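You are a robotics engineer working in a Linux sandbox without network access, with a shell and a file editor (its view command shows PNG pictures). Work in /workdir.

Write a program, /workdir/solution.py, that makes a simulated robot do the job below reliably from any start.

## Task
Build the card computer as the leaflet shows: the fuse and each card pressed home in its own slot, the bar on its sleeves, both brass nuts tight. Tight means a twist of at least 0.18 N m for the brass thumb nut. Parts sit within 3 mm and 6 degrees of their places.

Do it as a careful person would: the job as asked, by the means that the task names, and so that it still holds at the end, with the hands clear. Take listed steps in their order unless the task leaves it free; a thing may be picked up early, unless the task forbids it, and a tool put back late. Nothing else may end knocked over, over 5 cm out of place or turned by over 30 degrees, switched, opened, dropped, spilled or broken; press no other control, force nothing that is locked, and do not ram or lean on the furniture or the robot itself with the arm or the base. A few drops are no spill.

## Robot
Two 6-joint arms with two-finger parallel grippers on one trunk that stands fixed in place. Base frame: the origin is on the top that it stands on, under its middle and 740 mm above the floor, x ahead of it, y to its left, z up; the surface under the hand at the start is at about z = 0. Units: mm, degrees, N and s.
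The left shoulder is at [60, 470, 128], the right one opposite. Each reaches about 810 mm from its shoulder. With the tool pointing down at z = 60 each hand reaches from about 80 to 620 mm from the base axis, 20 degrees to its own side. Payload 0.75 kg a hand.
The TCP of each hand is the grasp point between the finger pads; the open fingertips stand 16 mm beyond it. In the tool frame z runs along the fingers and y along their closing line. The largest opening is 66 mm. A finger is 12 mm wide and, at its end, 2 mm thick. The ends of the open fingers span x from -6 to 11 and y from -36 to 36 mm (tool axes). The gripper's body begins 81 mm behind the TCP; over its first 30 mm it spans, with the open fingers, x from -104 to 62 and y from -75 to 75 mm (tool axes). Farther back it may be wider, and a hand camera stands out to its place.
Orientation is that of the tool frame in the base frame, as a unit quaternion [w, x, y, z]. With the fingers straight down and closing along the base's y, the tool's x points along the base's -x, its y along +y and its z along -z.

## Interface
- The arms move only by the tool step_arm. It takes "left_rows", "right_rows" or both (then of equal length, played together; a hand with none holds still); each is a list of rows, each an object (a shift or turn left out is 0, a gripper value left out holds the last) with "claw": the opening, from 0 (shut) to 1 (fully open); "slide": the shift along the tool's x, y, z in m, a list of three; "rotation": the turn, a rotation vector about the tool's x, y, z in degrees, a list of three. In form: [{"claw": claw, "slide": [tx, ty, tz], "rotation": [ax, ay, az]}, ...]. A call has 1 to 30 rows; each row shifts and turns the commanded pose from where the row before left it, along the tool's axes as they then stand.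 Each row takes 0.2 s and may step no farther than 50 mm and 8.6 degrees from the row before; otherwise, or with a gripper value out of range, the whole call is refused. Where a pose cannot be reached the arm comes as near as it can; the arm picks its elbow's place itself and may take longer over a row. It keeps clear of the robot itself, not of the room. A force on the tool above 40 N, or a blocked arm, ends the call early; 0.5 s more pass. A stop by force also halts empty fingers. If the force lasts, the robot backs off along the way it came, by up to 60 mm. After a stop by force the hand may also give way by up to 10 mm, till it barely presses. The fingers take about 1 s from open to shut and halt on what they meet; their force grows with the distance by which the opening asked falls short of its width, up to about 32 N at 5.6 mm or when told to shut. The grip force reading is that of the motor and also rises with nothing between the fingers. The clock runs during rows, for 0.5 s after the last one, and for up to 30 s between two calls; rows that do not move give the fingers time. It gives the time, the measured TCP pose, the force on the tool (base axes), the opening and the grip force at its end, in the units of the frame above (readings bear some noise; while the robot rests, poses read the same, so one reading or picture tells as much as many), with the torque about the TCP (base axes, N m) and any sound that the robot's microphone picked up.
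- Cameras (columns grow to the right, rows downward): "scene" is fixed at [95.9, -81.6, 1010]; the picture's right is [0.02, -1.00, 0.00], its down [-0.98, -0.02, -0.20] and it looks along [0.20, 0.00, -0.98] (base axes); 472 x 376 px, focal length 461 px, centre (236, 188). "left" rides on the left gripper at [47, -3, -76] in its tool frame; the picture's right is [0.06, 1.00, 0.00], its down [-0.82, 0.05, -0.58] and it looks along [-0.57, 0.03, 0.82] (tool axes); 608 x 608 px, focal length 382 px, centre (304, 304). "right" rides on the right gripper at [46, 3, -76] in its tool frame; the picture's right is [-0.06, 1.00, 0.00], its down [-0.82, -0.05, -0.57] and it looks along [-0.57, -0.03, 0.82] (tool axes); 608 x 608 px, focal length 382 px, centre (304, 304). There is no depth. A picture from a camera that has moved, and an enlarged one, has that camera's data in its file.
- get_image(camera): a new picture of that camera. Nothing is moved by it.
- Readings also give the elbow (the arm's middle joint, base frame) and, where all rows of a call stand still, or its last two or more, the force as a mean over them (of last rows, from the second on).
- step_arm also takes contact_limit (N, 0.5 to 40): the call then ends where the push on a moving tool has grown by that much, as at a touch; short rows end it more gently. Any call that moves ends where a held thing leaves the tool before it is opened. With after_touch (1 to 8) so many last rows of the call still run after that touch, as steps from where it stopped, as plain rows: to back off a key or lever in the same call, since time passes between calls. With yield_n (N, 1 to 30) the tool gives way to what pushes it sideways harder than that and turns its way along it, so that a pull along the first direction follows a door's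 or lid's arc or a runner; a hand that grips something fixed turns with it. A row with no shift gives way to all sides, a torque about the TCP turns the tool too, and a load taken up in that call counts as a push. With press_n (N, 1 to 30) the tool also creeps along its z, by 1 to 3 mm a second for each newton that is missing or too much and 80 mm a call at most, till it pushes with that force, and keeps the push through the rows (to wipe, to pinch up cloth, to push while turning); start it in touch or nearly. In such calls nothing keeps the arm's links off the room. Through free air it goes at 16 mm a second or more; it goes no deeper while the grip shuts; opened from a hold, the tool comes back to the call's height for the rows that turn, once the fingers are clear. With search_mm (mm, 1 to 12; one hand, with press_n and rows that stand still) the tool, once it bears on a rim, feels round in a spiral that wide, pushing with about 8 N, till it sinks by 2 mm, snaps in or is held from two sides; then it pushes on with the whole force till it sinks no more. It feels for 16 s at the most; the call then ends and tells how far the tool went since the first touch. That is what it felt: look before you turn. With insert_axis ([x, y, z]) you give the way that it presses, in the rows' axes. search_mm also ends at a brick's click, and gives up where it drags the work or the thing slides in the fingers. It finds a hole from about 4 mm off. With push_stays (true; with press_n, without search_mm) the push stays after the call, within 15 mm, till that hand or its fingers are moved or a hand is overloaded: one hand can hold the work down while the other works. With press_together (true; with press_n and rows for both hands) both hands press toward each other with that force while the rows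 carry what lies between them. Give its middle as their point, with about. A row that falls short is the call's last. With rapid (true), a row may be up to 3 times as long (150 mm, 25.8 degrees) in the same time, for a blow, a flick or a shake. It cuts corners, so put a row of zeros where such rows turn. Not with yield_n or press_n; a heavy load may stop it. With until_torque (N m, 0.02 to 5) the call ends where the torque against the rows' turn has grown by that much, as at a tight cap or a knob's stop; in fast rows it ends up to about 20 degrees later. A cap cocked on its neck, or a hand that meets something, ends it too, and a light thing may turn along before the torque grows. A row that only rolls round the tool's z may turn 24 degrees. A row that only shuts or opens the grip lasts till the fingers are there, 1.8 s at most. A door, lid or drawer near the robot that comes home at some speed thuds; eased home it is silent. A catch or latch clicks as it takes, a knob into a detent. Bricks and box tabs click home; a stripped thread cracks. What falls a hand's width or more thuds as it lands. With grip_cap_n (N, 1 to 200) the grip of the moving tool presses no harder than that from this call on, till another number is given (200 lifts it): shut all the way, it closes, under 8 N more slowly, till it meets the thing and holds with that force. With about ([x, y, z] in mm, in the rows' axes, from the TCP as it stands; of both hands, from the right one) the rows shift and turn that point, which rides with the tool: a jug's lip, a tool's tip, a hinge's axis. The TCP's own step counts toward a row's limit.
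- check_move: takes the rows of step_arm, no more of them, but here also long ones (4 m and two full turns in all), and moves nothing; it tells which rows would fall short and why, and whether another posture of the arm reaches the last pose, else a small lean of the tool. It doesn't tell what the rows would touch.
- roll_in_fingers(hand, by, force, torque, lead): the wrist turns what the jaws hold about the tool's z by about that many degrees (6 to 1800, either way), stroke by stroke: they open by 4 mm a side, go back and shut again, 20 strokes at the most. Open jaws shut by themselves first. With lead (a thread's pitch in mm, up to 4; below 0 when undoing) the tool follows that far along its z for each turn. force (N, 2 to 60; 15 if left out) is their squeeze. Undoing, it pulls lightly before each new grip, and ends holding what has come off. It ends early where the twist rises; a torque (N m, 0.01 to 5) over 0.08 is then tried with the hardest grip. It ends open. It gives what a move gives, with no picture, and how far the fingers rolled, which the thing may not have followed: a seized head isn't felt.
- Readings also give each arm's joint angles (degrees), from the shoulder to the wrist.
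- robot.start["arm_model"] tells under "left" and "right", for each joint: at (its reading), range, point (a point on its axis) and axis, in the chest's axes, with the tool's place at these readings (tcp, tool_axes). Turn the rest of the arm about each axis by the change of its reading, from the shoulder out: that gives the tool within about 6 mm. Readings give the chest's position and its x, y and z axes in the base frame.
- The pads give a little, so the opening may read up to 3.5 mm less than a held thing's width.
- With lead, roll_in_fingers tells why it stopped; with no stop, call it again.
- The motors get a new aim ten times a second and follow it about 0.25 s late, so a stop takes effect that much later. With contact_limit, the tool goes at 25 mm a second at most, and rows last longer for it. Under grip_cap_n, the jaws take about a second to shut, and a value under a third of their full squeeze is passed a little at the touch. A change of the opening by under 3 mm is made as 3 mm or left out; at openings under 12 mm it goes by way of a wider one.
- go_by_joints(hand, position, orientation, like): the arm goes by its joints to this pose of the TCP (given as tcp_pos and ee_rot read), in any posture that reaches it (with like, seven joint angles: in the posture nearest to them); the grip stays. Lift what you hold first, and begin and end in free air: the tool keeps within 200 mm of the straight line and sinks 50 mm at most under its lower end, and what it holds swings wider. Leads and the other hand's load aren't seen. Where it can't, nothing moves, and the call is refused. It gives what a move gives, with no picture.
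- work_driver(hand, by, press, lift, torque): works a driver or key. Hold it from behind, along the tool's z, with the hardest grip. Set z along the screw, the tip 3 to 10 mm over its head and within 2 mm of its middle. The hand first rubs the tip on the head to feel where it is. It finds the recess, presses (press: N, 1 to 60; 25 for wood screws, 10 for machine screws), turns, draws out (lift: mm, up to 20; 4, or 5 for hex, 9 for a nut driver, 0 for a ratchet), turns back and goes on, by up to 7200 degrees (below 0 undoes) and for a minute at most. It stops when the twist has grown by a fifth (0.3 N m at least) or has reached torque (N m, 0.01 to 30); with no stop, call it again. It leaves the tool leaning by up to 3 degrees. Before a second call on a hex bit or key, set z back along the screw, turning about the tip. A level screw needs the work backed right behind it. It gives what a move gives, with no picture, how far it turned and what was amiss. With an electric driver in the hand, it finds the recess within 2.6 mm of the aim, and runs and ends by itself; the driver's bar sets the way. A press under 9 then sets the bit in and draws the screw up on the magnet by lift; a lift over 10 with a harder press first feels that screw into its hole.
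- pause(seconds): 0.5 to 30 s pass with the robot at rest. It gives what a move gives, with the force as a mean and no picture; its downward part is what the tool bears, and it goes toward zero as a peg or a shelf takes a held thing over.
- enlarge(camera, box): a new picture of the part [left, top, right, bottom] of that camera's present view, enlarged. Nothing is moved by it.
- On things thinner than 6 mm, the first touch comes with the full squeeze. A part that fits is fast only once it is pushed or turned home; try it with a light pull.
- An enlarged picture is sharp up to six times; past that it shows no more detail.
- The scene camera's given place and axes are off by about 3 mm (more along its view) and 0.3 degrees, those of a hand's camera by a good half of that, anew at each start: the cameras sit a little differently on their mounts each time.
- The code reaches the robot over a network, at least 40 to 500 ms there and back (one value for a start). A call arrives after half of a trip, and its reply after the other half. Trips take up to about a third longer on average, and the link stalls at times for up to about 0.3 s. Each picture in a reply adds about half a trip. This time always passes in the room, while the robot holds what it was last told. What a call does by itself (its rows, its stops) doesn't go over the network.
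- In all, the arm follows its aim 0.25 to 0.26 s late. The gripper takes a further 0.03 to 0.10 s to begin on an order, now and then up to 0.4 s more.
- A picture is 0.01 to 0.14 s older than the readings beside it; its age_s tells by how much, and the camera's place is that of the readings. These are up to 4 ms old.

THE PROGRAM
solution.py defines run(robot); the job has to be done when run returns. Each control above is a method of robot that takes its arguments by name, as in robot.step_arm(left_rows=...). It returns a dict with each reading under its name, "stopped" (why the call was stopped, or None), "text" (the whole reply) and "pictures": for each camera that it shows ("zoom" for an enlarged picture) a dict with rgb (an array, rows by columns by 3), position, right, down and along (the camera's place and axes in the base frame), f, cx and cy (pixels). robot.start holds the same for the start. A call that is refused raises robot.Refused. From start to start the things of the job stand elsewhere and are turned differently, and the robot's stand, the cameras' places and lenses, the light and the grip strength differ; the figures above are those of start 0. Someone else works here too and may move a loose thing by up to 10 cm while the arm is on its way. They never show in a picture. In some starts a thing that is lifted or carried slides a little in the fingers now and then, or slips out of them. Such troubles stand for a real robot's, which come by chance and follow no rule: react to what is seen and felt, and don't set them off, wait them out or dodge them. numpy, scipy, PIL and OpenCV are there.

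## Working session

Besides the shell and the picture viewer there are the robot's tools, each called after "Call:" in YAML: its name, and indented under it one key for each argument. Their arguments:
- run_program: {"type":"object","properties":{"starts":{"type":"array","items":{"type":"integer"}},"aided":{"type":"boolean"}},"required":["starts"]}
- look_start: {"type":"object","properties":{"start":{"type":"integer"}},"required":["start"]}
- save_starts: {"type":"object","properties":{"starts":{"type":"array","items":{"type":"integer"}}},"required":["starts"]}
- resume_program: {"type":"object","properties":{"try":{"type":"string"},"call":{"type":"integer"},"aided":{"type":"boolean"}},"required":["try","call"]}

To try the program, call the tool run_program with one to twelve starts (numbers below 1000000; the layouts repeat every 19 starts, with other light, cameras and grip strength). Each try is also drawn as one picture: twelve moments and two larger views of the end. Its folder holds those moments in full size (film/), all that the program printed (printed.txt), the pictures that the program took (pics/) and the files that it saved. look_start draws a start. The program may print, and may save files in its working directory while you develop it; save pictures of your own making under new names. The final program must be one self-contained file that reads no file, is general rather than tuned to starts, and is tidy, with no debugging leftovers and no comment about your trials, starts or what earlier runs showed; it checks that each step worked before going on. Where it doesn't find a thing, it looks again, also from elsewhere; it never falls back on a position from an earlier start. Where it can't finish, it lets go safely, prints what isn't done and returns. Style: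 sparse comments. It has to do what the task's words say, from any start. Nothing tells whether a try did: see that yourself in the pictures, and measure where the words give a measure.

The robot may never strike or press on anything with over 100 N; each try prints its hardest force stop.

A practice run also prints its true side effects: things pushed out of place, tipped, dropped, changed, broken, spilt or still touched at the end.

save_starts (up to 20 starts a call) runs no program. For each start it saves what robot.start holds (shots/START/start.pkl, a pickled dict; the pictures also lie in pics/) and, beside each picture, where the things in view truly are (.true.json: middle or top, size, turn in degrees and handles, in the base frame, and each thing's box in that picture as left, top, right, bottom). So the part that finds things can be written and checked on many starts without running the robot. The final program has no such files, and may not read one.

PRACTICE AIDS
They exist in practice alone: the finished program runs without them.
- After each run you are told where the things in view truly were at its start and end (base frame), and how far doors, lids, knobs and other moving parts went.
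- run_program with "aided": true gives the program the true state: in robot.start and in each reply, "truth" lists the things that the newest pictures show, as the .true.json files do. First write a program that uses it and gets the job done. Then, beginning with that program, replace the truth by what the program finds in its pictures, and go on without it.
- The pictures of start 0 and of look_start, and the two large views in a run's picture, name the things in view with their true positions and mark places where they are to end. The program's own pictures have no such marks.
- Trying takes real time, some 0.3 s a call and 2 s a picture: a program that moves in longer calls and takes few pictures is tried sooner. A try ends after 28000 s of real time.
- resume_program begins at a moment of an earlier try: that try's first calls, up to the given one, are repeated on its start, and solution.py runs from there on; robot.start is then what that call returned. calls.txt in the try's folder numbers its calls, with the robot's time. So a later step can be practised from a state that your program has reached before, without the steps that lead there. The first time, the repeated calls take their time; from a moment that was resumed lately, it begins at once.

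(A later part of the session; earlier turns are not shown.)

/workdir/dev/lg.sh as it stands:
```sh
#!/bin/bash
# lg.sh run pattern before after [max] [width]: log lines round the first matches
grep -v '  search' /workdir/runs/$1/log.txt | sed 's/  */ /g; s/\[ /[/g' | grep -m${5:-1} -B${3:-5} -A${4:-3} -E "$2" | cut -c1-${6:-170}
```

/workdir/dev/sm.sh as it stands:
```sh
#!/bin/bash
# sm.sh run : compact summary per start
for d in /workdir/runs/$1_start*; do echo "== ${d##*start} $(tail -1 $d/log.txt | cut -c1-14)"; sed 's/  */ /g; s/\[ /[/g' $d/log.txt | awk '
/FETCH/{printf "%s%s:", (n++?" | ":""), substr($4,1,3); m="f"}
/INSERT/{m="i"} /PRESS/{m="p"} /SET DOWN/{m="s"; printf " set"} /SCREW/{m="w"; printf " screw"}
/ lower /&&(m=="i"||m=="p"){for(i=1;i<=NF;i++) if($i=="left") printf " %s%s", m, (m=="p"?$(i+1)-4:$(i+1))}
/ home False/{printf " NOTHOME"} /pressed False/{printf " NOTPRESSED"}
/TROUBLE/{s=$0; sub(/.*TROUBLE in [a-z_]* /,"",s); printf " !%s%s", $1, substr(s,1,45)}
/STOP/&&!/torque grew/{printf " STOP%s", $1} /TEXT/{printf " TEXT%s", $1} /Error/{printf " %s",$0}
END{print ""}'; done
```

Call:
run_program:
  starts: [78,83,85,76,77,79,80,81,82,84,86,87]

```text
start 78: the program ran to its end; ended at 1626 s after 973 calls; force stops 0; side effects: none; picture: runs/044_start78/film.png
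truly, at the start (base frame, mm): holding bar middle [286.0, -262.0, 18.0], turned -98.0 degrees; spacer sleeve middle [436.0, 133.0, 46.0], turned 79.0 degrees; spacer sleeve middle [427.0, 88.0, 46.0], turned 79.0 degrees; processor card middle [289.0, 90.0, 44.0], turned -102.0 degrees; memory card middle [195.0, 110.0, 44.0], turned -102.0 degrees; program card middle [352.0, 78.0, 44.0], turned -102.0 degrees; video card middle [226.0, 103.0, 44.0], turned -102.0 degrees; sound card middle [320.0, 84.0, 44.0], turned -102.0 degrees; serial card middle [258.0, 97.0, 44.0], turned -102.0 degrees; green blade fuse middle [217.0, -183.0, 4.0], turned 0.0 degrees; brass thumb nut middle [134.0, -161.0, 7.0], turned 100.0 degrees; brass thumb nut middle [161.0, -51.0, 7.0], turned -51.0 degrees; black thumb nut middle [335.0, 371.0, 79.0], turned -90.0 degrees; burnt regulator module middle [290.0, 462.0, 29.0], turned -90.0 degrees; pink module holder middle [285.0, 465.0, 11.0], turned -90.0 degrees; power supply cover middle [335.0, 313.0, 53.0], turned -90.0 degrees
truly, at the end (base frame, mm): holding bar middle [340.0, -97.0, 94.0], turned -90.0 degrees; spacer sleeve middle [228.0, -97.0, 50.0], turned -34.0 degrees; spacer sleeve middle [452.0, -97.0, 50.0], turned -175.0 degrees; processor card middle [260.0, -98.0, 52.0], turned -90.0 degrees; memory card middle [292.0, -97.0, 52.0], turned -90.0 degrees; program card middle [324.0, -97.0, 52.0], turned -90.0 degrees; video card middle [356.0, -98.0, 52.0], turned -90.0 degrees; sound card middle [388.0, -98.0, 52.0], turned -90.0 degrees; serial card middle [420.0, -98.0, 52.0], turned -90.0 degrees; green blade fuse middle [228.0, -139.0, 30.0], turned 90.0 degrees; brass thumb nut middle [228.0, -98.0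, 105.0], turned 58.0 degrees; brass thumb nut middle [452.0, -98.0, 105.0], turned -137.0 degrees; black thumb nut middle [335.0, 371.0, 79.0], turned -90.0 degrees; burnt regulator module middle [290.0, 462.0, 29.0], turned -90.0 degrees; power supply cover middle [335.0, 313.0, 53.0], turned -90.0 degrees; power supply chassis middle [335.0, 313.0, 42.0], turned -90.0 degrees
The computer is built.

start 83: the program ran to its end; ended at 1703 s after 1036 calls; force stops 0; side effects: none; picture: runs/044_start83/film.png
truly, at the start (base frame, mm): holding bar middle [352.0, -353.0, 18.0], turned -97.0 degrees; spacer sleeve middle [376.0, 31.0, 46.0], turned 112.0 degrees; spacer sleeve middle [393.0, -12.0, 46.0], turned 112.0 degrees; processor card middle [231.0, -32.0, 44.0], turned -86.0 degrees; memory card middle [135.0, -39.0, 44.0], turned -86.0 degrees; program card middle [294.0, -28.0, 44.0], turned -86.0 degrees; video card middle [167.0, -37.0, 44.0], turned -86.0 degrees; sound card middle [263.0, -30.0, 44.0], turned -86.0 degrees; serial card middle [199.0, -34.0, 44.0], turned -86.0 degrees; brass thumb nut middle [128.0, -186.0, 7.0], turned 82.0 degrees; red scrap tray middle [405.0, 383.0, 14.0], turned -90.0 degrees; burnt regulator module middle [290.0, 363.0, 29.0], turned -90.0 degrees; black thumb nut middle [335.0, 271.0, 79.0], turned -90.0 degrees; pink bar rest middle [352.0, -353.0, 7.0], turned -97.0 degrees; pink module holder middle [285.0, 366.0, 11.0], turned -90.0 degrees; computer leaflet middle [640.0, -290.0, 133.0], turned -88.0 degrees
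truly, at the end (base frame, mm): holding bar middle [339.0, -198.0, 94.0], turned -90.0 degrees; spacer sleeve middle [228.0, -197.0, 50.0], turned 127.0 degrees; spacer sleeve middle [452.0, -197.0, 50.0], turned 86.0 degrees; processor card middle [260.0, -198.0, 52.0], turned -90.0 degrees; memory card middle [292.0, -198.0, 52.0], turned -90.0 degrees; program card middle [324.0, -198.0, 52.0], turned -90.0 degrees; video card middle [356.0, -197.0, 52.0], turned -90.0 degrees; sound card middle [388.0, -197.0, 52.0], turned -90.0 degrees; serial card middle [420.0, -197.0, 52.0], turned -90.0 degrees; green blade fuse middle [228.0, -240.0, 30.0], turned 90.0 degrees; brass thumb nut middle [228.0, -197.0, 105.0], turned 72.0 degrees; brass thumb nut middle [452.0, -197.0, 105.0], turned 131.0 degrees; burnt regulator module middle [290.0, 363.0, 29.0], turned -90.0 degrees; black thumb nut middle [335.0, 271.0, 79.0], turned -90.0 degrees; pink module holder middle [285.0, 366.0, 11.0], turned -90.0 degrees; pink bar rest middle [352.0, -353.0, 7.0], turned -97.0 degrees
The computer is built.

start 85: the program ran to its end; ended at 1936 s after 1101 calls; force stops 0; side effects: none; picture: runs/044_start85/film.png
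truly, at the start (base frame, mm): holding bar middle [325.0, -229.0, 18.0], turned -88.0 degrees; spacer sleeve middle [422.0, 175.0, 46.0], turned 92.0 degrees; spacer sleeve middle [423.0, 129.0, 46.0], turned 92.0 degrees; processor card middle [232.0, 50.0, 44.0], turned -89.0 degrees; memory card middle [136.0, 48.0, 44.0], turned -89.0 degrees; program card middle [296.0, 51.0, 44.0], turned -89.0 degrees; video card middle [168.0, 49.0, 44.0], turned -89.0 degrees; sound card middle [264.0, 50.0, 44.0], turned -89.0 degrees; serial card middle [200.0, 49.0, 44.0], turned -89.0 degrees; green blade fuse middle [394.0, -188.0, 5.0], turned 111.0 degrees; brass thumb nut middle [278.0, -319.0, 7.0], turned 110.0 degrees; brass thumb nut middle [80.0, -207.0, 7.0], turned 149.0 degrees; pink bar rest middle [325.0, -229.0, 7.0], turned -88.0 degrees; pink card holder middle [217.0, 50.0, 18.0], turned -89.0 degrees; black thumb nut middle [335.0, 255.0, 79.0], turned -90.0 degrees; pink peg holder middle [423.0, 125.0, 13.0], turned -88.0 degrees
truly, at the end (base frame, mm): holding bar middle [340.0, -97.0, 94.0], turned -90.0 degrees; spacer sleeve middle [228.0, -98.0, 50.0], turned 179.0 degrees; spacer sleeve middle [452.0, -97.0, 50.0], turned 124.0 degrees; processor card middle [260.0, -98.0, 52.0], turned -90.0 degrees; memory card middle [292.0, -98.0, 52.0], turned -90.0 degrees; program card middle [324.0, -98.0, 52.0], turned -90.0 degrees; video card middle [356.0, -97.0, 52.0], turned -90.0 degrees; sound card middle [388.0, -98.0, 52.0], turned -90.0 degrees; serial card middle [420.0, -97.0, 52.0], turned -90.0 degrees; green blade fuse middle [228.0, -140.0, 30.0], turned 90.0 degrees; brass thumb nut middle [452.0, -97.0, 105.0], turned 99.0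 degrees; brass thumb nut middle [228.0, -98.0, 105.0], turned 118.0 degrees; burnt regulator module middle [290.0, 462.0, 29.0], turned -90.0 degrees; power supply cover middle [335.0, 313.0, 53.0], turned -90.0 degrees; pink module holder middle [285.0, 465.0, 11.0], turned -90.0 degrees; red scrap tray middle [405.0, 483.0, 14.0], turned -90.0 degrees
Trouble: the fuse is out of reach.
Trouble: the fuse is out of reach.
The computer is built.

start 76: the program ran to its end; ended at 1807 s after 1067 calls; force stops 0; side effects: none; picture: runs/044_start76/film.png
truly, at the start (base frame, mm): holding bar middle [342.0, -220.0, 18.0], turned -92.0 degrees; spacer sleeve middle [456.0, 163.0, 46.0], turned 95.0 degrees; spacer sleeve middle [459.0, 117.0, 46.0], turned 95.0 degrees; processor card middle [327.0, 99.0, 44.0], turned -80.0 degrees; memory card middle [233.0, 83.0, 44.0], turned -80.0 degrees; program card middle [390.0, 110.0, 44.0], turned -80.0 degrees; video card middle [264.0, 88.0, 44.0], turned -80.0 degrees; sound card middle [359.0, 104.0, 44.0], turned -80.0 degrees; serial card middle [296.0, 94.0, 44.0], turned -80.0 degrees; green blade fuse middle [402.0, -18.0, 5.0], turned 1.0 degrees; brass thumb nut middle [102.0, -83.0, 7.0], turned -34.0 degrees; brass thumb nut middle [203.0, -318.0, 7.0], turned 169.0 degrees; pink card holder middle [312.0, 97.0, 18.0], turned -80.0 degrees; black thumb nut middle [335.0, 255.0, 79.0], turned -90.0 degrees; pink bar rest middle [342.0, -220.0, 7.0], turned -92.0 degrees; pink peg holder middle [460.0, 113.0, 13.0], turned -85.0 degrees
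truly, at the end (base frame, mm): holding bar middle [341.0, -97.0, 94.0], turned -90.0 degrees; spacer sleeve middle [228.0, -97.0, 50.0], turned -33.0 degrees; spacer sleeve middle [452.0, -97.0, 50.0], turned 173.0 degrees; processor card middle [260.0, -98.0, 52.0], turned -90.0 degrees; memory card middle [292.0, -98.0, 52.0], turned -90.0 degrees; program card middle [324.0, -97.0, 52.0], turned -90.0 degrees; video card middle [356.0, -98.0, 52.0], turned -90.0 degrees; sound card middle [388.0, -98.0, 52.0], turned -90.0 degrees; serial card middle [420.0, -97.0, 52.0], turned -90.0 degrees; green blade fuse middle [228.0, -140.0, 30.0], turned 90.0 degrees; brass thumb nut middle [228.0, -98.0, 105.0], turned -87.0 degrees; brass thumb nut middle [452.0, -98.0, 105.0], turned 113.0 degrees; black thumb nut middle [335.0, 371.0, 79.0], turned -90.0 degrees; burnt regulator module middle [290.0, 462.0, 29.0], turned -90.0 degrees; power supply cover middle [335.0, 313.0, 53.0], turned -90.0 degrees; black thumb nut middle [335.0, 255.0, 79.0], turned -90.0 degrees
The computer is built.

start 77: the program ran to its end; ended at 1921 s after 1056 calls; force stops 0; side effects: none; picture: runs/044_start77/film.png
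truly, at the start (base frame, mm): holding bar middle [282.0, -267.0, 18.0], turned -89.0 degrees; spacer sleeve middle [382.0, 119.0, 46.0], turned 74.0 degrees; spacer sleeve middle [369.0, 74.0, 46.0], turned 74.0 degrees; processor card middle [231.0, 17.0, 44.0], turned -92.0 degrees; memory card middle [135.0, 20.0, 44.0], turned -92.0 degrees; program card middle [295.0, 14.0, 44.0], turned -92.0 degrees; video card middle [167.0, 19.0, 44.0], turned -92.0 degrees; sound card middle [263.0, 15.0, 44.0], turned -92.0 degrees; serial card middle [199.0, 18.0, 44.0], turned -92.0 degrees; green blade fuse middle [444.0, -149.0, 4.0], turned -174.0 degrees; brass thumb nut middle [420.0, -356.0, 7.0], turned 129.0 degrees; brass thumb nut middle [236.0, -366.0, 7.0], turned 38.0 degrees; red scrap tray middle [355.0, 432.0, 14.0], turned -90.0 degrees; black thumb nut middle [285.0, 321.0, 79.0], turned -90.0 degrees; pink bar rest middle [282.0, -267.0, 7.0], turned -89.0 degrees; power supply leaflet middle [564.0, 312.0, 133.0], turned -90.0 degrees
truly, at the end (base frame, mm): holding bar middle [291.0, -147.0, 94.0], turned -90.0 degrees; spacer sleeve middle [178.0, -147.0, 50.0], turned 53.0 degrees; spacer sleeve middle [403.0, -148.0, 50.0], turned 164.0 degrees; processor card middle [210.0, -147.0, 52.0], turned -90.0 degrees; memory card middle [242.0, -147.0, 52.0], turned -90.0 degrees; program card middle [274.0, -148.0, 52.0], turned -90.0 degrees; video card middle [306.0, -147.0, 52.0], turned -90.0 degrees; sound card middle [338.0, -147.0, 52.0], turned -90.0 degrees; serial card middle [370.0, -148.0, 52.0], turned -90.0 degrees; green blade fuse middle [178.0, -190.0, 30.0], turned 90.0 degrees; brass thumb nut middle [178.0, -148.0, 105.0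], turned 71.0 degrees; brass thumb nut middle [402.0, -148.0, 105.0], turned 44.0 degrees; power supply cover middle [285.0, 263.0, 53.0], turned -90.0 degrees; black thumb nut middle [285.0, 205.0, 79.0], turned -90.0 degrees; power supply chassis middle [285.0, 263.0, 42.0], turned -90.0 degrees; pink bar rest middle [282.0, -267.0, 7.0], turned -89.0 degrees
The computer is built.

start 79: the program ran to its end; ended at 2249 s after 1161 calls; force stops 0; side effects: none; picture: runs/044_start79/film.png
truly, at the start (base frame, mm): holding bar middle [265.0, -229.0, 18.0], turned -101.0 degrees; spacer sleeve middle [440.0, 161.0, 46.0], turned 107.0 degrees; spacer sleeve middle [454.0, 117.0, 46.0], turned 107.0 degrees; processor card middle [315.0, 86.0, 44.0], turned -94.0 degrees; memory card middle [219.0, 93.0, 44.0], turned -94.0 degrees; program card middle [379.0, 81.0, 44.0], turned -94.0 degrees; video card middle [251.0, 91.0, 44.0], turned -94.0 degrees; sound card middle [347.0, 84.0, 44.0], turned -94.0 degrees; serial card middle [283.0, 89.0, 44.0], turned -94.0 degrees; green blade fuse middle [470.0, 225.0, 4.0], turned 41.0 degrees; brass thumb nut middle [427.0, -343.0, 7.0], turned -11.0 degrees; brass thumb nut middle [362.0, -336.0, 7.0], turned 25.0 degrees; black thumb nut middle [335.0, 255.0, 79.0], turned -90.0 degrees; power supply cover middle [335.0, 313.0, 53.0], turned -90.0 degrees; pink card holder middle [300.0, 87.0, 18.0], turned -94.0 degrees; black thumb nut middle [335.0, 371.0, 79.0], turned -90.0 degrees
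truly, at the end (base frame, mm): holding bar middle [340.0, -97.0, 94.0], turned -90.0 degrees; spacer sleeve middle [228.0, -98.0, 50.0], turned 159.0 degrees; spacer sleeve middle [453.0, -97.0, 50.0], turned 150.0 degrees; processor card middle [260.0, -97.0, 52.0], turned -90.0 degrees; memory card middle [292.0, -97.0, 52.0], turned -90.0 degrees; program card middle [324.0, -97.0, 52.0], turned -90.0 degrees; video card middle [356.0, -98.0, 52.0], turned -90.0 degrees; sound card middle [388.0, -97.0, 52.0], turned -90.0 degrees; serial card middle [420.0, -97.0, 52.0], turned -90.0 degrees; green blade fuse middle [228.0, -140.0, 30.0], turned 90.0 degrees; brass thumb nut middle [228.0, -97.0, 105.0], turned 12.0 degrees; brass thumb nut middle [452.0, -97.0, 105.0], turned -1.0 degrees; black thumb nut middle [335.0, 371.0, 79.0], turned -90.0 degrees; burnt regulator module middle [290.0, 463.0, 29.0], turned -90.0 degrees; power supply cover middle [335.0, 313.0, 53.0], turned -90.0 degrees; black thumb nut middle [335.0, 255.0, 79.0], turned -90.0 degrees
Trouble: no clear way for the right arm.
Trouble: the right arm was stopped on its way (out of reach).
The computer is built.

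start 80: the program ran to its end; ended at 2015 s after 1029 calls; force stops 0; side effects: none; picture: runs/044_start80/film.png
truly, at the start (base frame, mm): holding bar middle [291.0, -296.0, 18.0], turned -93.0 degrees; spacer sleeve middle [399.0, 63.0, 46.0], turned 92.0 degrees; spacer sleeve middle [401.0, 18.0, 46.0], turned 92.0 degrees; processor card middle [286.0, 27.0, 44.0], turned -90.0 degrees; memory card middle [190.0, 26.0, 44.0], turned -90.0 degrees; program card middle [350.0, 27.0, 44.0], turned -90.0 degrees; video card middle [222.0, 26.0, 44.0], turned -90.0 degrees; sound card middle [318.0, 27.0, 44.0], turned -90.0 degrees; serial card middle [254.0, 26.0, 44.0], turned -90.0 degrees; green blade fuse middle [96.0, -46.0, 4.0], turned 127.0 degrees; brass thumb nut middle [82.0, -187.0, 7.0], turned -146.0 degrees; brass thumb nut middle [141.0, -370.0, 7.0], turned 73.0 degrees; red scrap tray middle [355.0, 432.0, 14.0], turned -90.0 degrees; pink bar rest middle [291.0, -296.0, 7.0], turned -93.0 degrees; computer leaflet middle [538.0, -177.0, 133.0], turned -89.0 degrees; power supply leaflet middle [564.0, 312.0, 133.0], turned -90.0 degrees
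truly, at the end (base frame, mm): holding bar middle [290.0, -147.0, 94.0], turned -90.0 degrees; spacer sleeve middle [177.0, -148.0, 50.0], turned 97.0 degrees; spacer sleeve middle [402.0, -148.0, 50.0], turned 19.0 degrees; processor card middle [210.0, -148.0, 52.0], turned -90.0 degrees; memory card middle [242.0, -147.0, 52.0], turned -90.0 degrees; program card middle [274.0, -147.0, 52.0], turned -90.0 degrees; video card middle [306.0, -147.0, 52.0], turned -90.0 degrees; sound card middle [338.0, -148.0, 52.0], turned -90.0 degrees; serial card middle [370.0, -147.0, 52.0], turned -90.0 degrees; green blade fuse middle [178.0, -190.0, 31.0], turned 90.0 degrees; brass thumb nut middle [402.0, -147.0, 105.0], turned -179.0 degrees; brass thumb nut middle [178.0, -147.0, 105.0], turned 8.0 degrees; power supply cover middle [285.0, 263.0, 53.0], turned -90.0 degrees; black thumb nut middle [285.0, 205.0, 79.0], turned -90.0 degrees; power supply chassis middle [285.0, 263.0, 42.0], turned -90.0 degrees; pink bar rest middle [291.0, -296.0, 7.0], turned -93.0 degrees
The computer is built.

start 81: the program ran to its end; ended at 2316 s after 1145 calls; force stops 0; side effects: none; picture: runs/044_start81/film.png
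truly, at the start (base frame, mm): holding bar middle [188.0, -288.0, 18.0], turned -97.0 degrees; spacer sleeve middle [346.0, 112.0, 46.0], turned 89.0 degrees; spacer sleeve middle [345.0, 66.0, 46.0], turned 89.0 degrees; processor card middle [212.0, 14.0, 44.0], turned -88.0 degrees; memory card middle [116.0, 10.0, 44.0], turned -88.0 degrees; program card middle [276.0, 16.0, 44.0], turned -88.0 degrees; video card middle [148.0, 11.0, 44.0], turned -88.0 degrees; sound card middle [244.0, 15.0, 44.0], turned -88.0 degrees; serial card middle [180.0, 13.0, 44.0], turned -88.0 degrees; brass thumb nut middle [15.0, -331.0, 7.0], turned -169.0 degrees; brass thumb nut middle [84.0, -167.0, 7.0], turned -34.0 degrees; pink peg holder middle [345.0, 62.0, 13.0], turned -91.0 degrees; black thumb nut middle [235.0, 205.0, 79.0], turned -90.0 degrees; pink card holder middle [197.0, 13.0, 18.0], turned -88.0 degrees; power supply cover middle [235.0, 263.0, 53.0], turned -90.0 degrees; pink bar rest middle [188.0, -288.0, 7.0], turned -97.0 degrees
truly, at the end (base frame, mm): holding bar middle [239.0, -147.0, 94.0], turned -90.0 degrees; spacer sleeve middle [128.0, -147.0, 50.0], turned 28.0 degrees; spacer sleeve middle [352.0, -148.0, 50.0], turned 42.0 degrees; processor card middle [160.0, -148.0, 52.0], turned -90.0 degrees; memory card middle [192.0, -147.0, 52.0], turned -90.0 degrees; program card middle [224.0, -148.0, 52.0], turned -90.0 degrees; video card middle [256.0, -147.0, 52.0], turned -90.0 degrees; sound card middle [288.0, -147.0, 52.0], turned -90.0 degrees; serial card middle [320.0, -148.0, 52.0], turned -90.0 degrees; green blade fuse middle [128.0, -190.0, 31.0], turned 90.0 degrees; brass thumb nut middle [128.0, -148.0, 105.0],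 turned 120.0 degrees; brass thumb nut middle [352.0, -148.0, 105.0], turned 179.0 degrees; black thumb nut middle [235.0, 321.0, 79.0], turned -90.0 degrees; burnt regulator module middle [190.0, 412.0, 29.0], turned -90.0 degrees; power supply cover middle [235.0, 263.0, 53.0], turned -90.0 degrees; pink module holder middle [185.0, 415.0, 11.0], turned -90.0 degrees
The computer is built.

start 82: the program ran to its end; ended at 2234 s after 1132 calls; force stops 0; side effects: none; picture: runs/044_start82/film.png
truly, at the start (base frame, mm): holding bar middle [348.0, -238.0, 18.0], turned -82.0 degrees; spacer sleeve middle [427.0, 133.0, 46.0], turned 108.0 degrees; spacer sleeve middle [441.0, 89.0, 46.0], turned 108.0 degrees; processor card middle [274.0, 55.0, 44.0], turned -88.0 degrees; memory card middle [178.0, 52.0, 44.0], turned -88.0 degrees; program card middle [338.0, 57.0, 44.0], turned -88.0 degrees; video card middle [210.0, 53.0, 44.0], turned -88.0 degrees; sound card middle [306.0, 56.0, 44.0], turned -88.0 degrees; serial card middle [242.0, 54.0, 44.0], turned -88.0 degrees; green blade fuse middle [108.0, 91.0, 4.0], turned 2.0 degrees; brass thumb nut middle [140.0, -132.0, 7.0], turned -163.0 degrees; brass thumb nut middle [224.0, -307.0, 7.0], turned 0.0 degrees; black thumb nut middle [335.0, 255.0, 79.0], turned -90.0 degrees; pink card holder middle [259.0, 54.0, 18.0], turned -88.0 degrees; pink bar rest middle [348.0, -238.0, 7.0], turned -82.0 degrees; pink peg holder middle [443.0, 85.0, 13.0], turned -72.0 degrees
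truly, at the end (base frame, mm): holding bar middle [340.0, -98.0, 94.0], turned -90.0 degrees; spacer sleeve middle [228.0, -97.0, 50.0], turned -176.0 degrees; spacer sleeve middle [452.0, -98.0, 50.0], turned 153.0 degrees; processor card middle [260.0, -97.0, 52.0], turned -90.0 degrees; memory card middle [292.0, -97.0, 52.0], turned -90.0 degrees; program card middle [324.0, -98.0, 52.0], turned -90.0 degrees; video card middle [356.0, -97.0, 52.0], turned -90.0 degrees; sound card middle [388.0, -98.0, 52.0], turned -90.0 degrees; serial card middle [420.0, -97.0, 52.0], turned -90.0 degrees; green blade fuse middle [228.0, -140.0, 30.0], turned 90.0 degrees; brass thumb nut middle [452.0, -97.0, 105.0], turned 155.0 degrees; brass thumb nut middle [228.0, -97.0, 105.0], turned -9.0 degrees; black thumb nut middle [335.0, 371.0, 79.0], turned -90.0 degrees; burnt regulator module middle [290.0, 462.0, 29.0], turned -90.0 degrees; power supply cover middle [335.0, 313.0, 53.0], turned -90.0 degrees; black thumb nut middle [335.0, 255.0, 79.0], turned -90.0 degrees
Trouble: no clear way for the right arm.
Trouble: the nut is not where it was.
The computer is built.

start 84: the program ran to its end; ended at 1861 s after 1108 calls; force stops 0; side effects: none; picture: runs/044_start84/film.png
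truly, at the start (base frame, mm): holding bar middle [263.0, -217.0, 18.0], turned -91.0 degrees; spacer sleeve middle [464.0, 154.0, 46.0], turned 96.0 degrees; spacer sleeve middle [470.0, 108.0, 46.0], turned 96.0 degrees; processor card middle [336.0, 74.0, 44.0], turned -86.0 degrees; memory card middle [240.0, 68.0, 44.0], turned -86.0 degrees; program card middle [400.0, 78.0, 44.0], turned -86.0 degrees; video card middle [272.0, 70.0, 44.0], turned -86.0 degrees; sound card middle [368.0, 76.0, 44.0], turned -86.0 degrees; serial card middle [304.0, 72.0, 44.0], turned -86.0 degrees; green blade fuse middle [110.0, -21.0, 4.0], turned 118.0 degrees; brass thumb nut middle [167.0, -321.0, 7.0], turned -83.0 degrees; brass thumb nut middle [367.0, -296.0, 7.0], turned -103.0 degrees; pink bar rest middle [263.0, -217.0, 7.0], turned -91.0 degrees; pink card holder middle [321.0, 73.0, 18.0], turned -86.0 degrees; black thumb nut middle [335.0, 255.0, 79.0], turned -90.0 degrees; pink peg holder middle [470.0, 104.0, 13.0], turned -84.0 degrees
truly, at the end (base frame, mm): holding bar middle [341.0, -97.0, 94.0], turned -90.0 degrees; spacer sleeve middle [229.0, -97.0, 50.0], turned 28.0 degrees; spacer sleeve middle [452.0, -98.0, 50.0], turned -177.0 degrees; processor card middle [260.0, -97.0, 52.0], turned -90.0 degrees; memory card middle [292.0, -98.0, 52.0], turned -90.0 degrees; program card middle [324.0, -97.0, 52.0], turned -90.0 degrees; video card middle [356.0, -98.0, 52.0], turned -90.0 degrees; sound card middle [388.0, -98.0, 52.0], turned -90.0 degrees; serial card middle [420.0, -97.0, 52.0], turned -90.0 degrees; green blade fuse middle [228.0, -140.0, 30.0], turned 90.0 degrees; brass thumb nut middle [228.0, -97.0, 105.0], turned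 -127.0 degrees; brass thumb nut middle [452.0, -97.0, 105.0], turned -111.0 degrees; black thumb nut middle [335.0, 371.0, 79.0], turned -90.0 degrees; burnt regulator module middle [290.0, 462.0, 29.0], turned -90.0 degrees; power supply cover middle [335.0, 313.0, 53.0], turned -90.0 degrees; black thumb nut middle [335.0, 255.0, 79.0], turned -90.0 degrees
The computer is built.

start 86: the program ran to its end; ended at 1815 s after 1061 calls; force stops 1, the hardest at 56 N; side effects: none; picture: runs/044_start86/film.png
truly, at the start (base frame, mm): holding bar middle [329.0, -235.0, 18.0], turned -94.0 degrees; spacer sleeve middle [459.0, 109.0, 46.0], turned 89.0 degrees; spacer sleeve middle [458.0, 63.0, 46.0], turned 89.0 degrees; processor card middle [331.0, 70.0, 44.0], turned -92.0 degrees; memory card middle [235.0, 72.0, 44.0], turned -92.0 degrees; program card middle [395.0, 68.0, 44.0], turned -92.0 degrees; video card middle [267.0, 71.0, 44.0], turned -92.0 degrees; sound card middle [363.0, 69.0, 44.0], turned -92.0 degrees; serial card middle [299.0, 71.0, 44.0], turned -92.0 degrees; green blade fuse middle [225.0, -29.0, 9.0], turned 179.0 degrees; brass thumb nut middle [57.0, -169.0, 7.0], turned 167.0 degrees; brass thumb nut middle [167.0, -14.0, 7.0], turned -84.0 degrees; pink card holder middle [316.0, 70.0, 18.0], turned -92.0 degrees; pink bar rest middle [329.0, -235.0, 7.0], turned -94.0 degrees; black thumb nut middle [335.0, 255.0, 79.0], turned -90.0 degrees; pink peg holder middle [458.0, 59.0, 13.0], turned -91.0 degrees
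truly, at the end (base frame, mm): holding bar middle [340.0, -97.0, 94.0], turned -90.0 degrees; spacer sleeve middle [228.0, -98.0, 50.0], turned 21.0 degrees; spacer sleeve middle [452.0, -98.0, 50.0], turned 176.0 degrees; processor card middle [260.0, -98.0, 52.0], turned -90.0 degrees; memory card middle [292.0, -98.0, 52.0], turned -90.0 degrees; program card middle [324.0, -97.0, 52.0], turned -90.0 degrees; video card middle [356.0, -98.0, 52.0], turned -90.0 degrees; sound card middle [388.0, -98.0, 52.0], turned -90.0 degrees; serial card middle [420.0, -98.0, 52.0], turned -90.0 degrees; green blade fuse middle [228.0, -140.0, 30.0], turned 90.0 degrees; brass thumb nut middle [228.0, -98.0, 105.0], turned 118.0 degrees; brass thumb nut middle [452.0, -97.0, 105.0], turned -175.0 degrees; power supply cover middle [335.0, 313.0, 53.0], turned -90.0 degrees; black thumb nut middle [335.0, 255.0, 79.0], turned -90.0 degrees; pink bar rest middle [329.0, -235.0, 7.0], turned -94.0 degrees; joystick cover middle [263.0, -702.0, 24.0], turned -93.0 degrees
The computer is built.

start 87: the program ran to its end; ended at 1560 s after 982 calls; force stops 0; side effects: none; picture: runs/044_start87/film.png
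truly, at the start (base frame, mm): holding bar middle [290.0, -322.0, 18.0], turned -90.0 degrees; spacer sleeve middle [356.0, 22.0, 46.0], turned 109.0 degrees; spacer sleeve middle [371.0, -21.0, 46.0], turned 109.0 degrees; processor card middle [221.0, 3.0, 44.0], turned -104.0 degrees; memory card middle [127.0, 26.0, 44.0], turned -104.0 degrees; program card middle [283.0, -12.0, 44.0], turned -104.0 degrees; video card middle [159.0, 18.0, 44.0], turned -104.0 degrees; sound card middle [252.0, -4.0, 44.0], turned -104.0 degrees; serial card middle [190.0, 11.0, 44.0], turned -104.0 degrees; green blade fuse middle [396.0, -376.0, 4.0], turned 21.0 degrees; brass thumb nut middle [101.0, -283.0, 7.0], turned -16.0 degrees; brass thumb nut middle [137.0, -189.0, 7.0], turned 24.0 degrees; burnt regulator module middle [240.0, 363.0, 29.0], turned -90.0 degrees; black thumb nut middle [285.0, 271.0, 79.0], turned -90.0 degrees; red scrap tray middle [355.0, 383.0, 14.0], turned -90.0 degrees; pink module holder middle [235.0, 366.0, 11.0], turned -90.0 degrees
truly, at the end (base frame, mm): holding bar middle [290.0, -197.0, 94.0], turned -90.0 degrees; spacer sleeve middle [178.0, -197.0, 50.0], turned 12.0 degrees; spacer sleeve middle [402.0, -197.0, 50.0], turned -113.0 degrees; processor card middle [210.0, -198.0, 52.0], turned -90.0 degrees; memory card middle [242.0, -197.0, 52.0], turned -90.0 degrees; program card middle [274.0, -198.0, 52.0], turned -90.0 degrees; video card middle [306.0, -198.0, 52.0], turned -90.0 degrees; sound card middle [338.0, -198.0, 52.0], turned -90.0 degrees; serial card middle [370.0, -198.0, 52.0], turned -90.0 degrees; green blade fuse middle [178.0, -240.0, 30.0], turned 90.0 degrees; brass thumb nut middle [178.0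, -197.0, 105.0], turned -78.0 degrees; brass thumb nut middle [402.0, -197.0, 105.0], turned -151.0 degrees; power supply cover middle [285.0, 213.0, 53.0], turned -90.0 degrees; pink bar rest middle [290.0, -322.0, 7.0], turned -90.0 degrees; black thumb nut middle [285.0, 155.0, 79.0], turned -90.0 degrees; power supply chassis middle [285.0, 213.0, 42.0], turned -90.0 degrees
The computer is built.
```

```bash
cd /workdir; mkdir -p keep; cp -r src keep/src_044; dev/sm.sh 044; dev/lg.sh 044_start86 "STOP " 8 4 3 200 | grep -v "torque grew" | head -30
```

```text
== 76 [1067 1807s] E
fus: set | vid: i-0.3 p-0.5 | sou: i-0.5 p-0.5 | ser: i-0.1 p-0.5 | pro: i0.4 p-0.4 | mem: i0.3 p-0.5 | pro: i19.3 i-0.1 p-0.4 | fus: i0.1 p-0.5 | sle: i0.2 | sle: i0.4 | bar: i0.4 | nut: i5.3 screw | nut: i5.3 screw
== 77 [1056 1921s] E
vid: i0.4 p-0.3 | sou: i6.8 i0.5 p-0.4 | ser: i-0.2 p-0.6 | pro: i-0.9 p-0.4 | mem: i-0.5 p-0.4 | pro: i18.4 i0.1 p-0.4 | fus: set | fus: i-0.6 p-0.5 | sle: i0.3 | sle: i0.1 | bar: i-0.3 | nut: i5.3 screw | nut: i5.0 screw
== 78 [973 1626s] EN
vid: i0.0 p-0.5 | sou: i-0.2 p-0.4 | ser: i-0.1 p-0.4 | pro: i0.4 p-0.1 | mem: i0.3 p-0.2 | pro: i0.2 p-0.2 | fus: i-0.1 p-0.5 | sle: i-0.0 | sle: i0.6 | bar: i2.9 | nut: i5.5 screw | nut: i5.3 screw
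== 79 [1160 2249s] E
vid: i-0.2 p-0.4 | sou: i5.0 p-0.6 | ser: i-0.3 p-0.4 | pro: i0.3 p-0.2 | mem: i-0.4 p-0.2 | pro: i-0.1 p-0.3 | fus: set | fus: ![562no clear way for the right arm set | fus: TEXT[618 ![618the right arm was stopped on its way (out of  | fus: set | fus: i0.1 p-0.6 | sle: i-0.2 | sle: i-0.1 | bar: i-0.1 | nut: i5.3 screw | nut: i4.3 screw
== 80 [1029 2015s] E
vid: i0.1 p-0.4 | sou: i-0.3 p-0.5 | ser: i-0.4 p-0.7 | pro: i0.4 p-0.7 | mem: i-0.1 p-0.4 | pro: i-0.4 p-0.6 | fus: set | fus: i-0.1 p-0.9 | sle: i0.3 | sle: i-0.3 | bar: i-0.2 | nut: i4.9 screw | nut: set | nut: i5.3 screw
== 81 [1145 2316s] E
vid: i0.4 p-0.2 | sou: i-0.5 p-0.3 | ser: i-0.7 p-0.3 | pro: i0.1 p-0.2 | mem: i23.0 i-0.3 p-0.3 | pro: i18.5 i0.1 p-0.2 | fus: set | fus: i-0.2 p-0.7 | sle: i-0.6 | sle: i0.4 | bar: i5.5 i-0.1 | nut: set | nut: i3.7 screw | nut: set | nut: i5.0 screw
== 82 [1132 2234s] E
vid: i-0.3 p-0.2 | sou: i0.1 p0 | ser: i0.2 p-0.1 | pro: i-0.4 p-0.2 | mem: i5.7 p-0.3 | pro: i0.3 p0.1 | fus: set ![518no clear way for the right arm set | fus: set | fus: i-0.4 p-0.3 | sle: i-0.4 | sle: i0.0 | bar: i0.1 | nut: ![874the nut is not where it was | nut: i5.3 screw | nut: i5.1 screw
== 83 [1036 1703s] E
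vid: i-0.1 p0 | sou: i-0.8 p-0.2 | ser: i-0.2 p-0.2 | pro: i0.4 p0.1 | mem: i-0.7 p0 | pro: i0.4 p0 | fus: set | fus: i0.1 p-0.2 | sle: i-0.3 | sle: i-0.3 | bar: i-0.3 | nut: set | nut: i4.4 screw | nut: i4.4 screw
== 84 [1108 1861s] E
vid: i-0.4 p-0.4 | sou: i-0.2 p-0.4 | ser: i-0.2 p-0.4 | pro: i0.5 p-0.2 | mem: i0.2 p-0.3 | pro: i11.9 i0.4 p-0.3 | fus: i0.2 p-0.9 | sle: i-0.1 | sle: i0.5 | bar: i6.0 i0.1 | nut: i5.4 screw | nut: i10.7 i5.3 screw
== 85 [1101 1936s] E
vid: i-0.5 p-0.5 | sou: i-0.1 p-0.5 | ser: i-0.5 p-0.3 | pro: i0.3 p-0.5 | mem: i-0.4 p-0.4 | pro: i-0.3 p-0.4 | fus: ![511the fuse is out of reach | fus: ![553the fuse is out of reach | fus: set | fus: i-0.5 p-0.5 | sle: i0.4 | sle: i-0.1 | bar: i0.2 | nut: i5.2 screw | nut: i5.4 screw
== 86 [1061 1815s] E
fus: set | vid: i-0.3 p-0.1 | sou: i-0.4 p-0.1 | ser: i-0.3 p0.3 | pro: i0.4 p-0.1 | mem: i-0.4 p0 | pro: i0.2 p0.1 | fus: i0.1 p-0.3 | sle: i0.4 | sle: i0.4 | bar: i0.1 | nut: i5.6 screw STOP[931 | nut: i5.1 screw
== 87 [982 1560s] EN
vid: i0.1 p-0.6 | sou: i-0.3 p-0.5 | ser: i-0.0 p-0.6 | pro: i0.4 p-0.7 | mem: i0.1 p-0.6 | pro: i-0.0 p-0.5 | fus: i0.2 p-0.8 | sle: i0.2 | sle: i0.1 | bar: i-0.3 | nut: set | nut: i5.3 screw | nut: i4.4 screw
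[891 1494s] roll 160>159.6 [112.3 0.2 118.8] F [5.5 5.3 9.2] T 0.05 22.40
[894 1500s] roll -160>-159.7 [111.8 -1.9 121.6] F [-5.9 -5. -2.4] T 0.00 65.60
[896 1505s] settle True 2 [0.3 -0.8 0.9 -0.1 -0.2 -0. ]
[897 1506s] claw 0 22.40 29.10
[898 1513s] roll 160>159.7 [112.3 0.1 118.9] F [6.6 6.8 9.4] T 0.03 22.40
[901 1519s] roll -160>-159.4 [112. -1.1 125.6] F [3.8 3.3 1.9] T -0.04 65.60
[902 1521s] settle True 1 [0.8 0.2 1.2 0.2 -0.3 -0. ]
[903 1523s] claw 0 22.40 29.20
[905 1527s] roll 160>-7.5 [111.9 0.1 119.3] F [9.9 10.3 6.4] T -0.18 22.40
[906 1528s] roll -4>-6.0 [111.8 -0.2 119.3] F [4.3 4.2 1.4] T 0.15 22.40
[907 1529s] roll -1>-3.7 [111.7 -0.8 119.1] F [-1.6 0.4 -2.6] T 0.28 22.40
[908 1530s] roll 0>-2.8 [111.6 -0.9 119.1] F [4.3 3.6 3.1] T 0.26 22.40
--
[919 1542s] roll 11>8.2 [110.6 -1.6 119.4] F [1.2 2. 2.6] T 0.33 23.00
[920 1542s] roll 12>8.8 [110.6 -1.6 119.4] F [0.9 1.7 1.1] T 0.31 23.00
[921 1544s] roll 13>9.6 [110.3 -1.4 119.3] F [3.1 3.8 4.1] T 0.34 23.00
[922 1544s] roll 13>10.4 [110.3 -1.5 119.3] F [3.8 3. 3.5] T 0.32 23.00
[923 1546s] roll 14>11.1 [110.2 -1.5 119.3] F [-0.5 1.9 1.1] T 0.33 23.00
[924 1546s] roll 15>12.2 [110.1 -1.6 119.3] F [1.5 2.8 2.1] T 0.28 23.20
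[925 1548s] roll 16>12.9 [110. -1.6 119.3] F [-5. -4.5 -4.8] T 0.25 23.20
[926 1548s] roll 17>14.5 [109.8 -1.7 119.4] F [-4. -2.3 -1.4] T 0.34 23.20
[928 1551s] roll 160>55.5 [98.1 2.7 119.6] F [-5.1 0.2 4.1] T -0.17 9.70
[929 1554s] roll 160>158.3 [97.7 6.9 119.6] F [1.9 8.5 5.3] T 0.03 0.00
[931 1561s] STOP stopped in row 3 (right hand): the force on the tool passed its limit at 56 N (the readings are from after the stop); the commande
[932 1562s] roll -160>139.4 [79.2 14.3 127.6] F [-12.4 4.3 -2.4] T 0.24 57.50
[937 1573s] settle True 5 [0.6 -0.2 0.4 0.2 -0.1 0.2]
[938 1575s] claw 0 24.00 29.30
```

```bash
cd /workdir; dev/lg.sh 044_start86 "^\[905 " 0 48 1 150 | cut -d' ' -f1,3- ; for s in 76 77 78 79 80 81 82 83 84 85 87; do grep -E "roll|SCREW|home" runs/044_start$s/log.txt | awk '/SCREW/{printf "\n"} / T /{for(i=1;i<=NF;i++) if($i=="T") t=$(i+1); if(t>0.14) printf "%d ",t*100}' ; done
```

```text
[905 roll 160>-7.5 [111.9 0.1 119.3] F [9.9 10.3 6.4] T -0.18 22.40
[906 roll -4>-6.0 [111.8 -0.2 119.3] F [4.3 4.2 1.4] T 0.15 22.40
[907 roll -1>-3.7 [111.7 -0.8 119.1] F [-1.6 0.4 -2.6] T 0.28 22.40
[908 roll 0>-2.8 [111.6 -0.9 119.1] F [4.3 3.6 3.1] T 0.26 22.40
[909 roll 1>-1.6 [111.5 -1. 119.1] F [-0.3 0.9 -3. ] T 0.28 22.40
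[910 roll 2>-0.9 [111.5 -1. 119.1] F [-1.5 -0.3 -4.2] T 0.25 22.40
[911 roll 3>0.2 [111.4 -1.1 119.1] F [-0.1 0.4 -1.5] T 0.30 22.40
[912 roll 4>1.3 [111.4 -1.2 119.1] F [7.6 7. 7.3] T 0.32 22.70
[913 roll 5>1.9 [111.3 -1.2 119.1] F [0. -0.4 -3.5] T 0.29 22.70
[914 roll 6>3.2 [111.1 -1.3 119.4] F [-2.8 -0.9 -6.1] T 0.27 22.70
[915 roll 7>4.0 [111.1 -1.3 119.4] F [-1.1 0.4 -3.5] T 0.31 22.70
[916 roll 8>4.6 [111.1 -1.3 119.4] F [8.4 7.9 7.1] T 0.29 22.70
[917 roll 8>5.8 [110.9 -1.4 119.4] F [-2.4 -1.3 -5.8] T 0.25 22.70
[918 roll 10>7.1 [110.7 -1.6 119.4] F [-5.8 -5.7 -8.3] T 0.26 23.00
[919 roll 11>8.2 [110.6 -1.6 119.4] F [1.2 2. 2.6] T 0.33 23.00
[920 roll 12>8.8 [110.6 -1.6 119.4] F [0.9 1.7 1.1] T 0.31 23.00
[921 roll 13>9.6 [110.3 -1.4 119.3] F [3.1 3.8 4.1] T 0.34 23.00
[922 roll 13>10.4 [110.3 -1.5 119.3] F [3.8 3. 3.5] T 0.32 23.00
[923 roll 14>11.1 [110.2 -1.5 119.3] F [-0.5 1.9 1.1] T 0.33 23.00
[924 roll 15>12.2 [110.1 -1.6 119.3] F [1.5 2.8 2.1] T 0.28 23.20
[925 roll 16>12.9 [110. -1.6 119.3] F [-5. -4.5 -4.8] T 0.25 23.20
[926 roll 17>14.5 [109.8 -1.7 119.4] F [-4. -2.3 -1.4] T 0.34 23.20
[927 STOP stopped in row 6 (right hand): the torque grew by the amount asked; the commanded pose is now the measured one
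[928 roll 160>55.5 [98.1 2.7 119.6] F [-5.1 0.2 4.1] T -0.17 9.70
[929 roll 160>158.3 [97.7 6.9 119.6] F [1.9 8.5 5.3] T 0.03 0.00
[931 STOP stopped in row 3 (right hand): the force on the tool passed its limit at 56 N (the readings are from after the stop); the commande
[932 roll -160>139.4 [79.2 14.3 127.6] F [-12.4 4.3 -2.4] T 0.24 57.50
[937 settle True 5 [0.6 -0.2 0.4 0.2 -0.1 0.2]
[938 claw 0 24.00 29.30
[939 STOP stopped in row 3 (right hand): the torque grew by the amount asked; the commanded pose is now the measured one
[940 roll 160>154.1 [113.2 2.4 119.6] F [-24.4 -18.9 -1.4] T 0.02 22.40
[941 roll 158>156.3 [113.3 2.9 119.6] F [-17.5 -14.5 -0.1] T 0.12 22.40
[942 roll 161>159.4 [113.9 4. 119.4] F [-7.8 -5.5 3.9] T 0.13 22.40
[944 roll -160>-160.3 [121.5 4.3 126.4] F [-3. -1.6 0.9] T -0.02 65.90
[947 settle True 3 [0.4 -0.6 -1.1 -0. 0.2 0. ]
[948 claw 0 22.40 29.00
[949 STOP stopped in row 2 (right hand): the torque grew by the amount asked; the commanded pose is now the measured one
[950 roll 160>-158.6 [112.8 0.5 121.9] F [5.7 5.8 4.9] T -0.06 22.40
[951 roll -155>-157.5 [112.7 0.3 121.9] F [3.6 1.3 2.1] T 0.36 22.40
[952 roll -154>-156.9 [112.7 0.3 121.9] F [6.1 4.7 4.8] T 0.40 22.70
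[956 lift 3 [0.7 0.2 29.6 0.5 -0.4 0. ]
[959 fit f029 0.76 157 2 at [112. 0. 98.4 0.4 0.1 -30. ]
[959 home True
[959 SNAP i11
[959 FETCH nut
[959 plan nut 0.07 right True pick [91.1 4.8 128.7 0.2 46.5 4.1] lean 0 put [66.1 12.7 95.2 0.4 72. -6.4] lean 0 
[964 travel miss [-2.4 4.8 -7.8]
[965 locate right False [0. -0. -0. 0. -0. 0.]
[965 confirm True 0.86 moved [0.4 0.8 -0.6 0.1 -0.3 -0. ] at [-283. -71.6 -1. 0.3 -0.2 -0. ]

20 26 28 30 33 34 
28 26 38 39 
20 25 31 31 37 36 
28 27 32 36 41 
22 31 33 36 
19 31 28 30 30 30 35 39 
16 32 25 36 32 38 28 33 36 
24 22 36 37 
20 27 27 25 33 35 
17 33 28 31 38 30 33 31 36 30 35 43 
17 26 27 37 31 36 38 
22 33 30 28 25 35 40 
20 32 27 28 32 28 28 30 31 26 34 37 
24 28 27 28 31 30 28 33 37 
21 25 32 28 33 35 
15 32 25 35 35 
21 28 23 28 31 34 38 
36 36 
30 28 32 34 35 
19 26 27 30 34 37 
21 24 26 31 31 33 37 
16 28 35 30 40 36 
```

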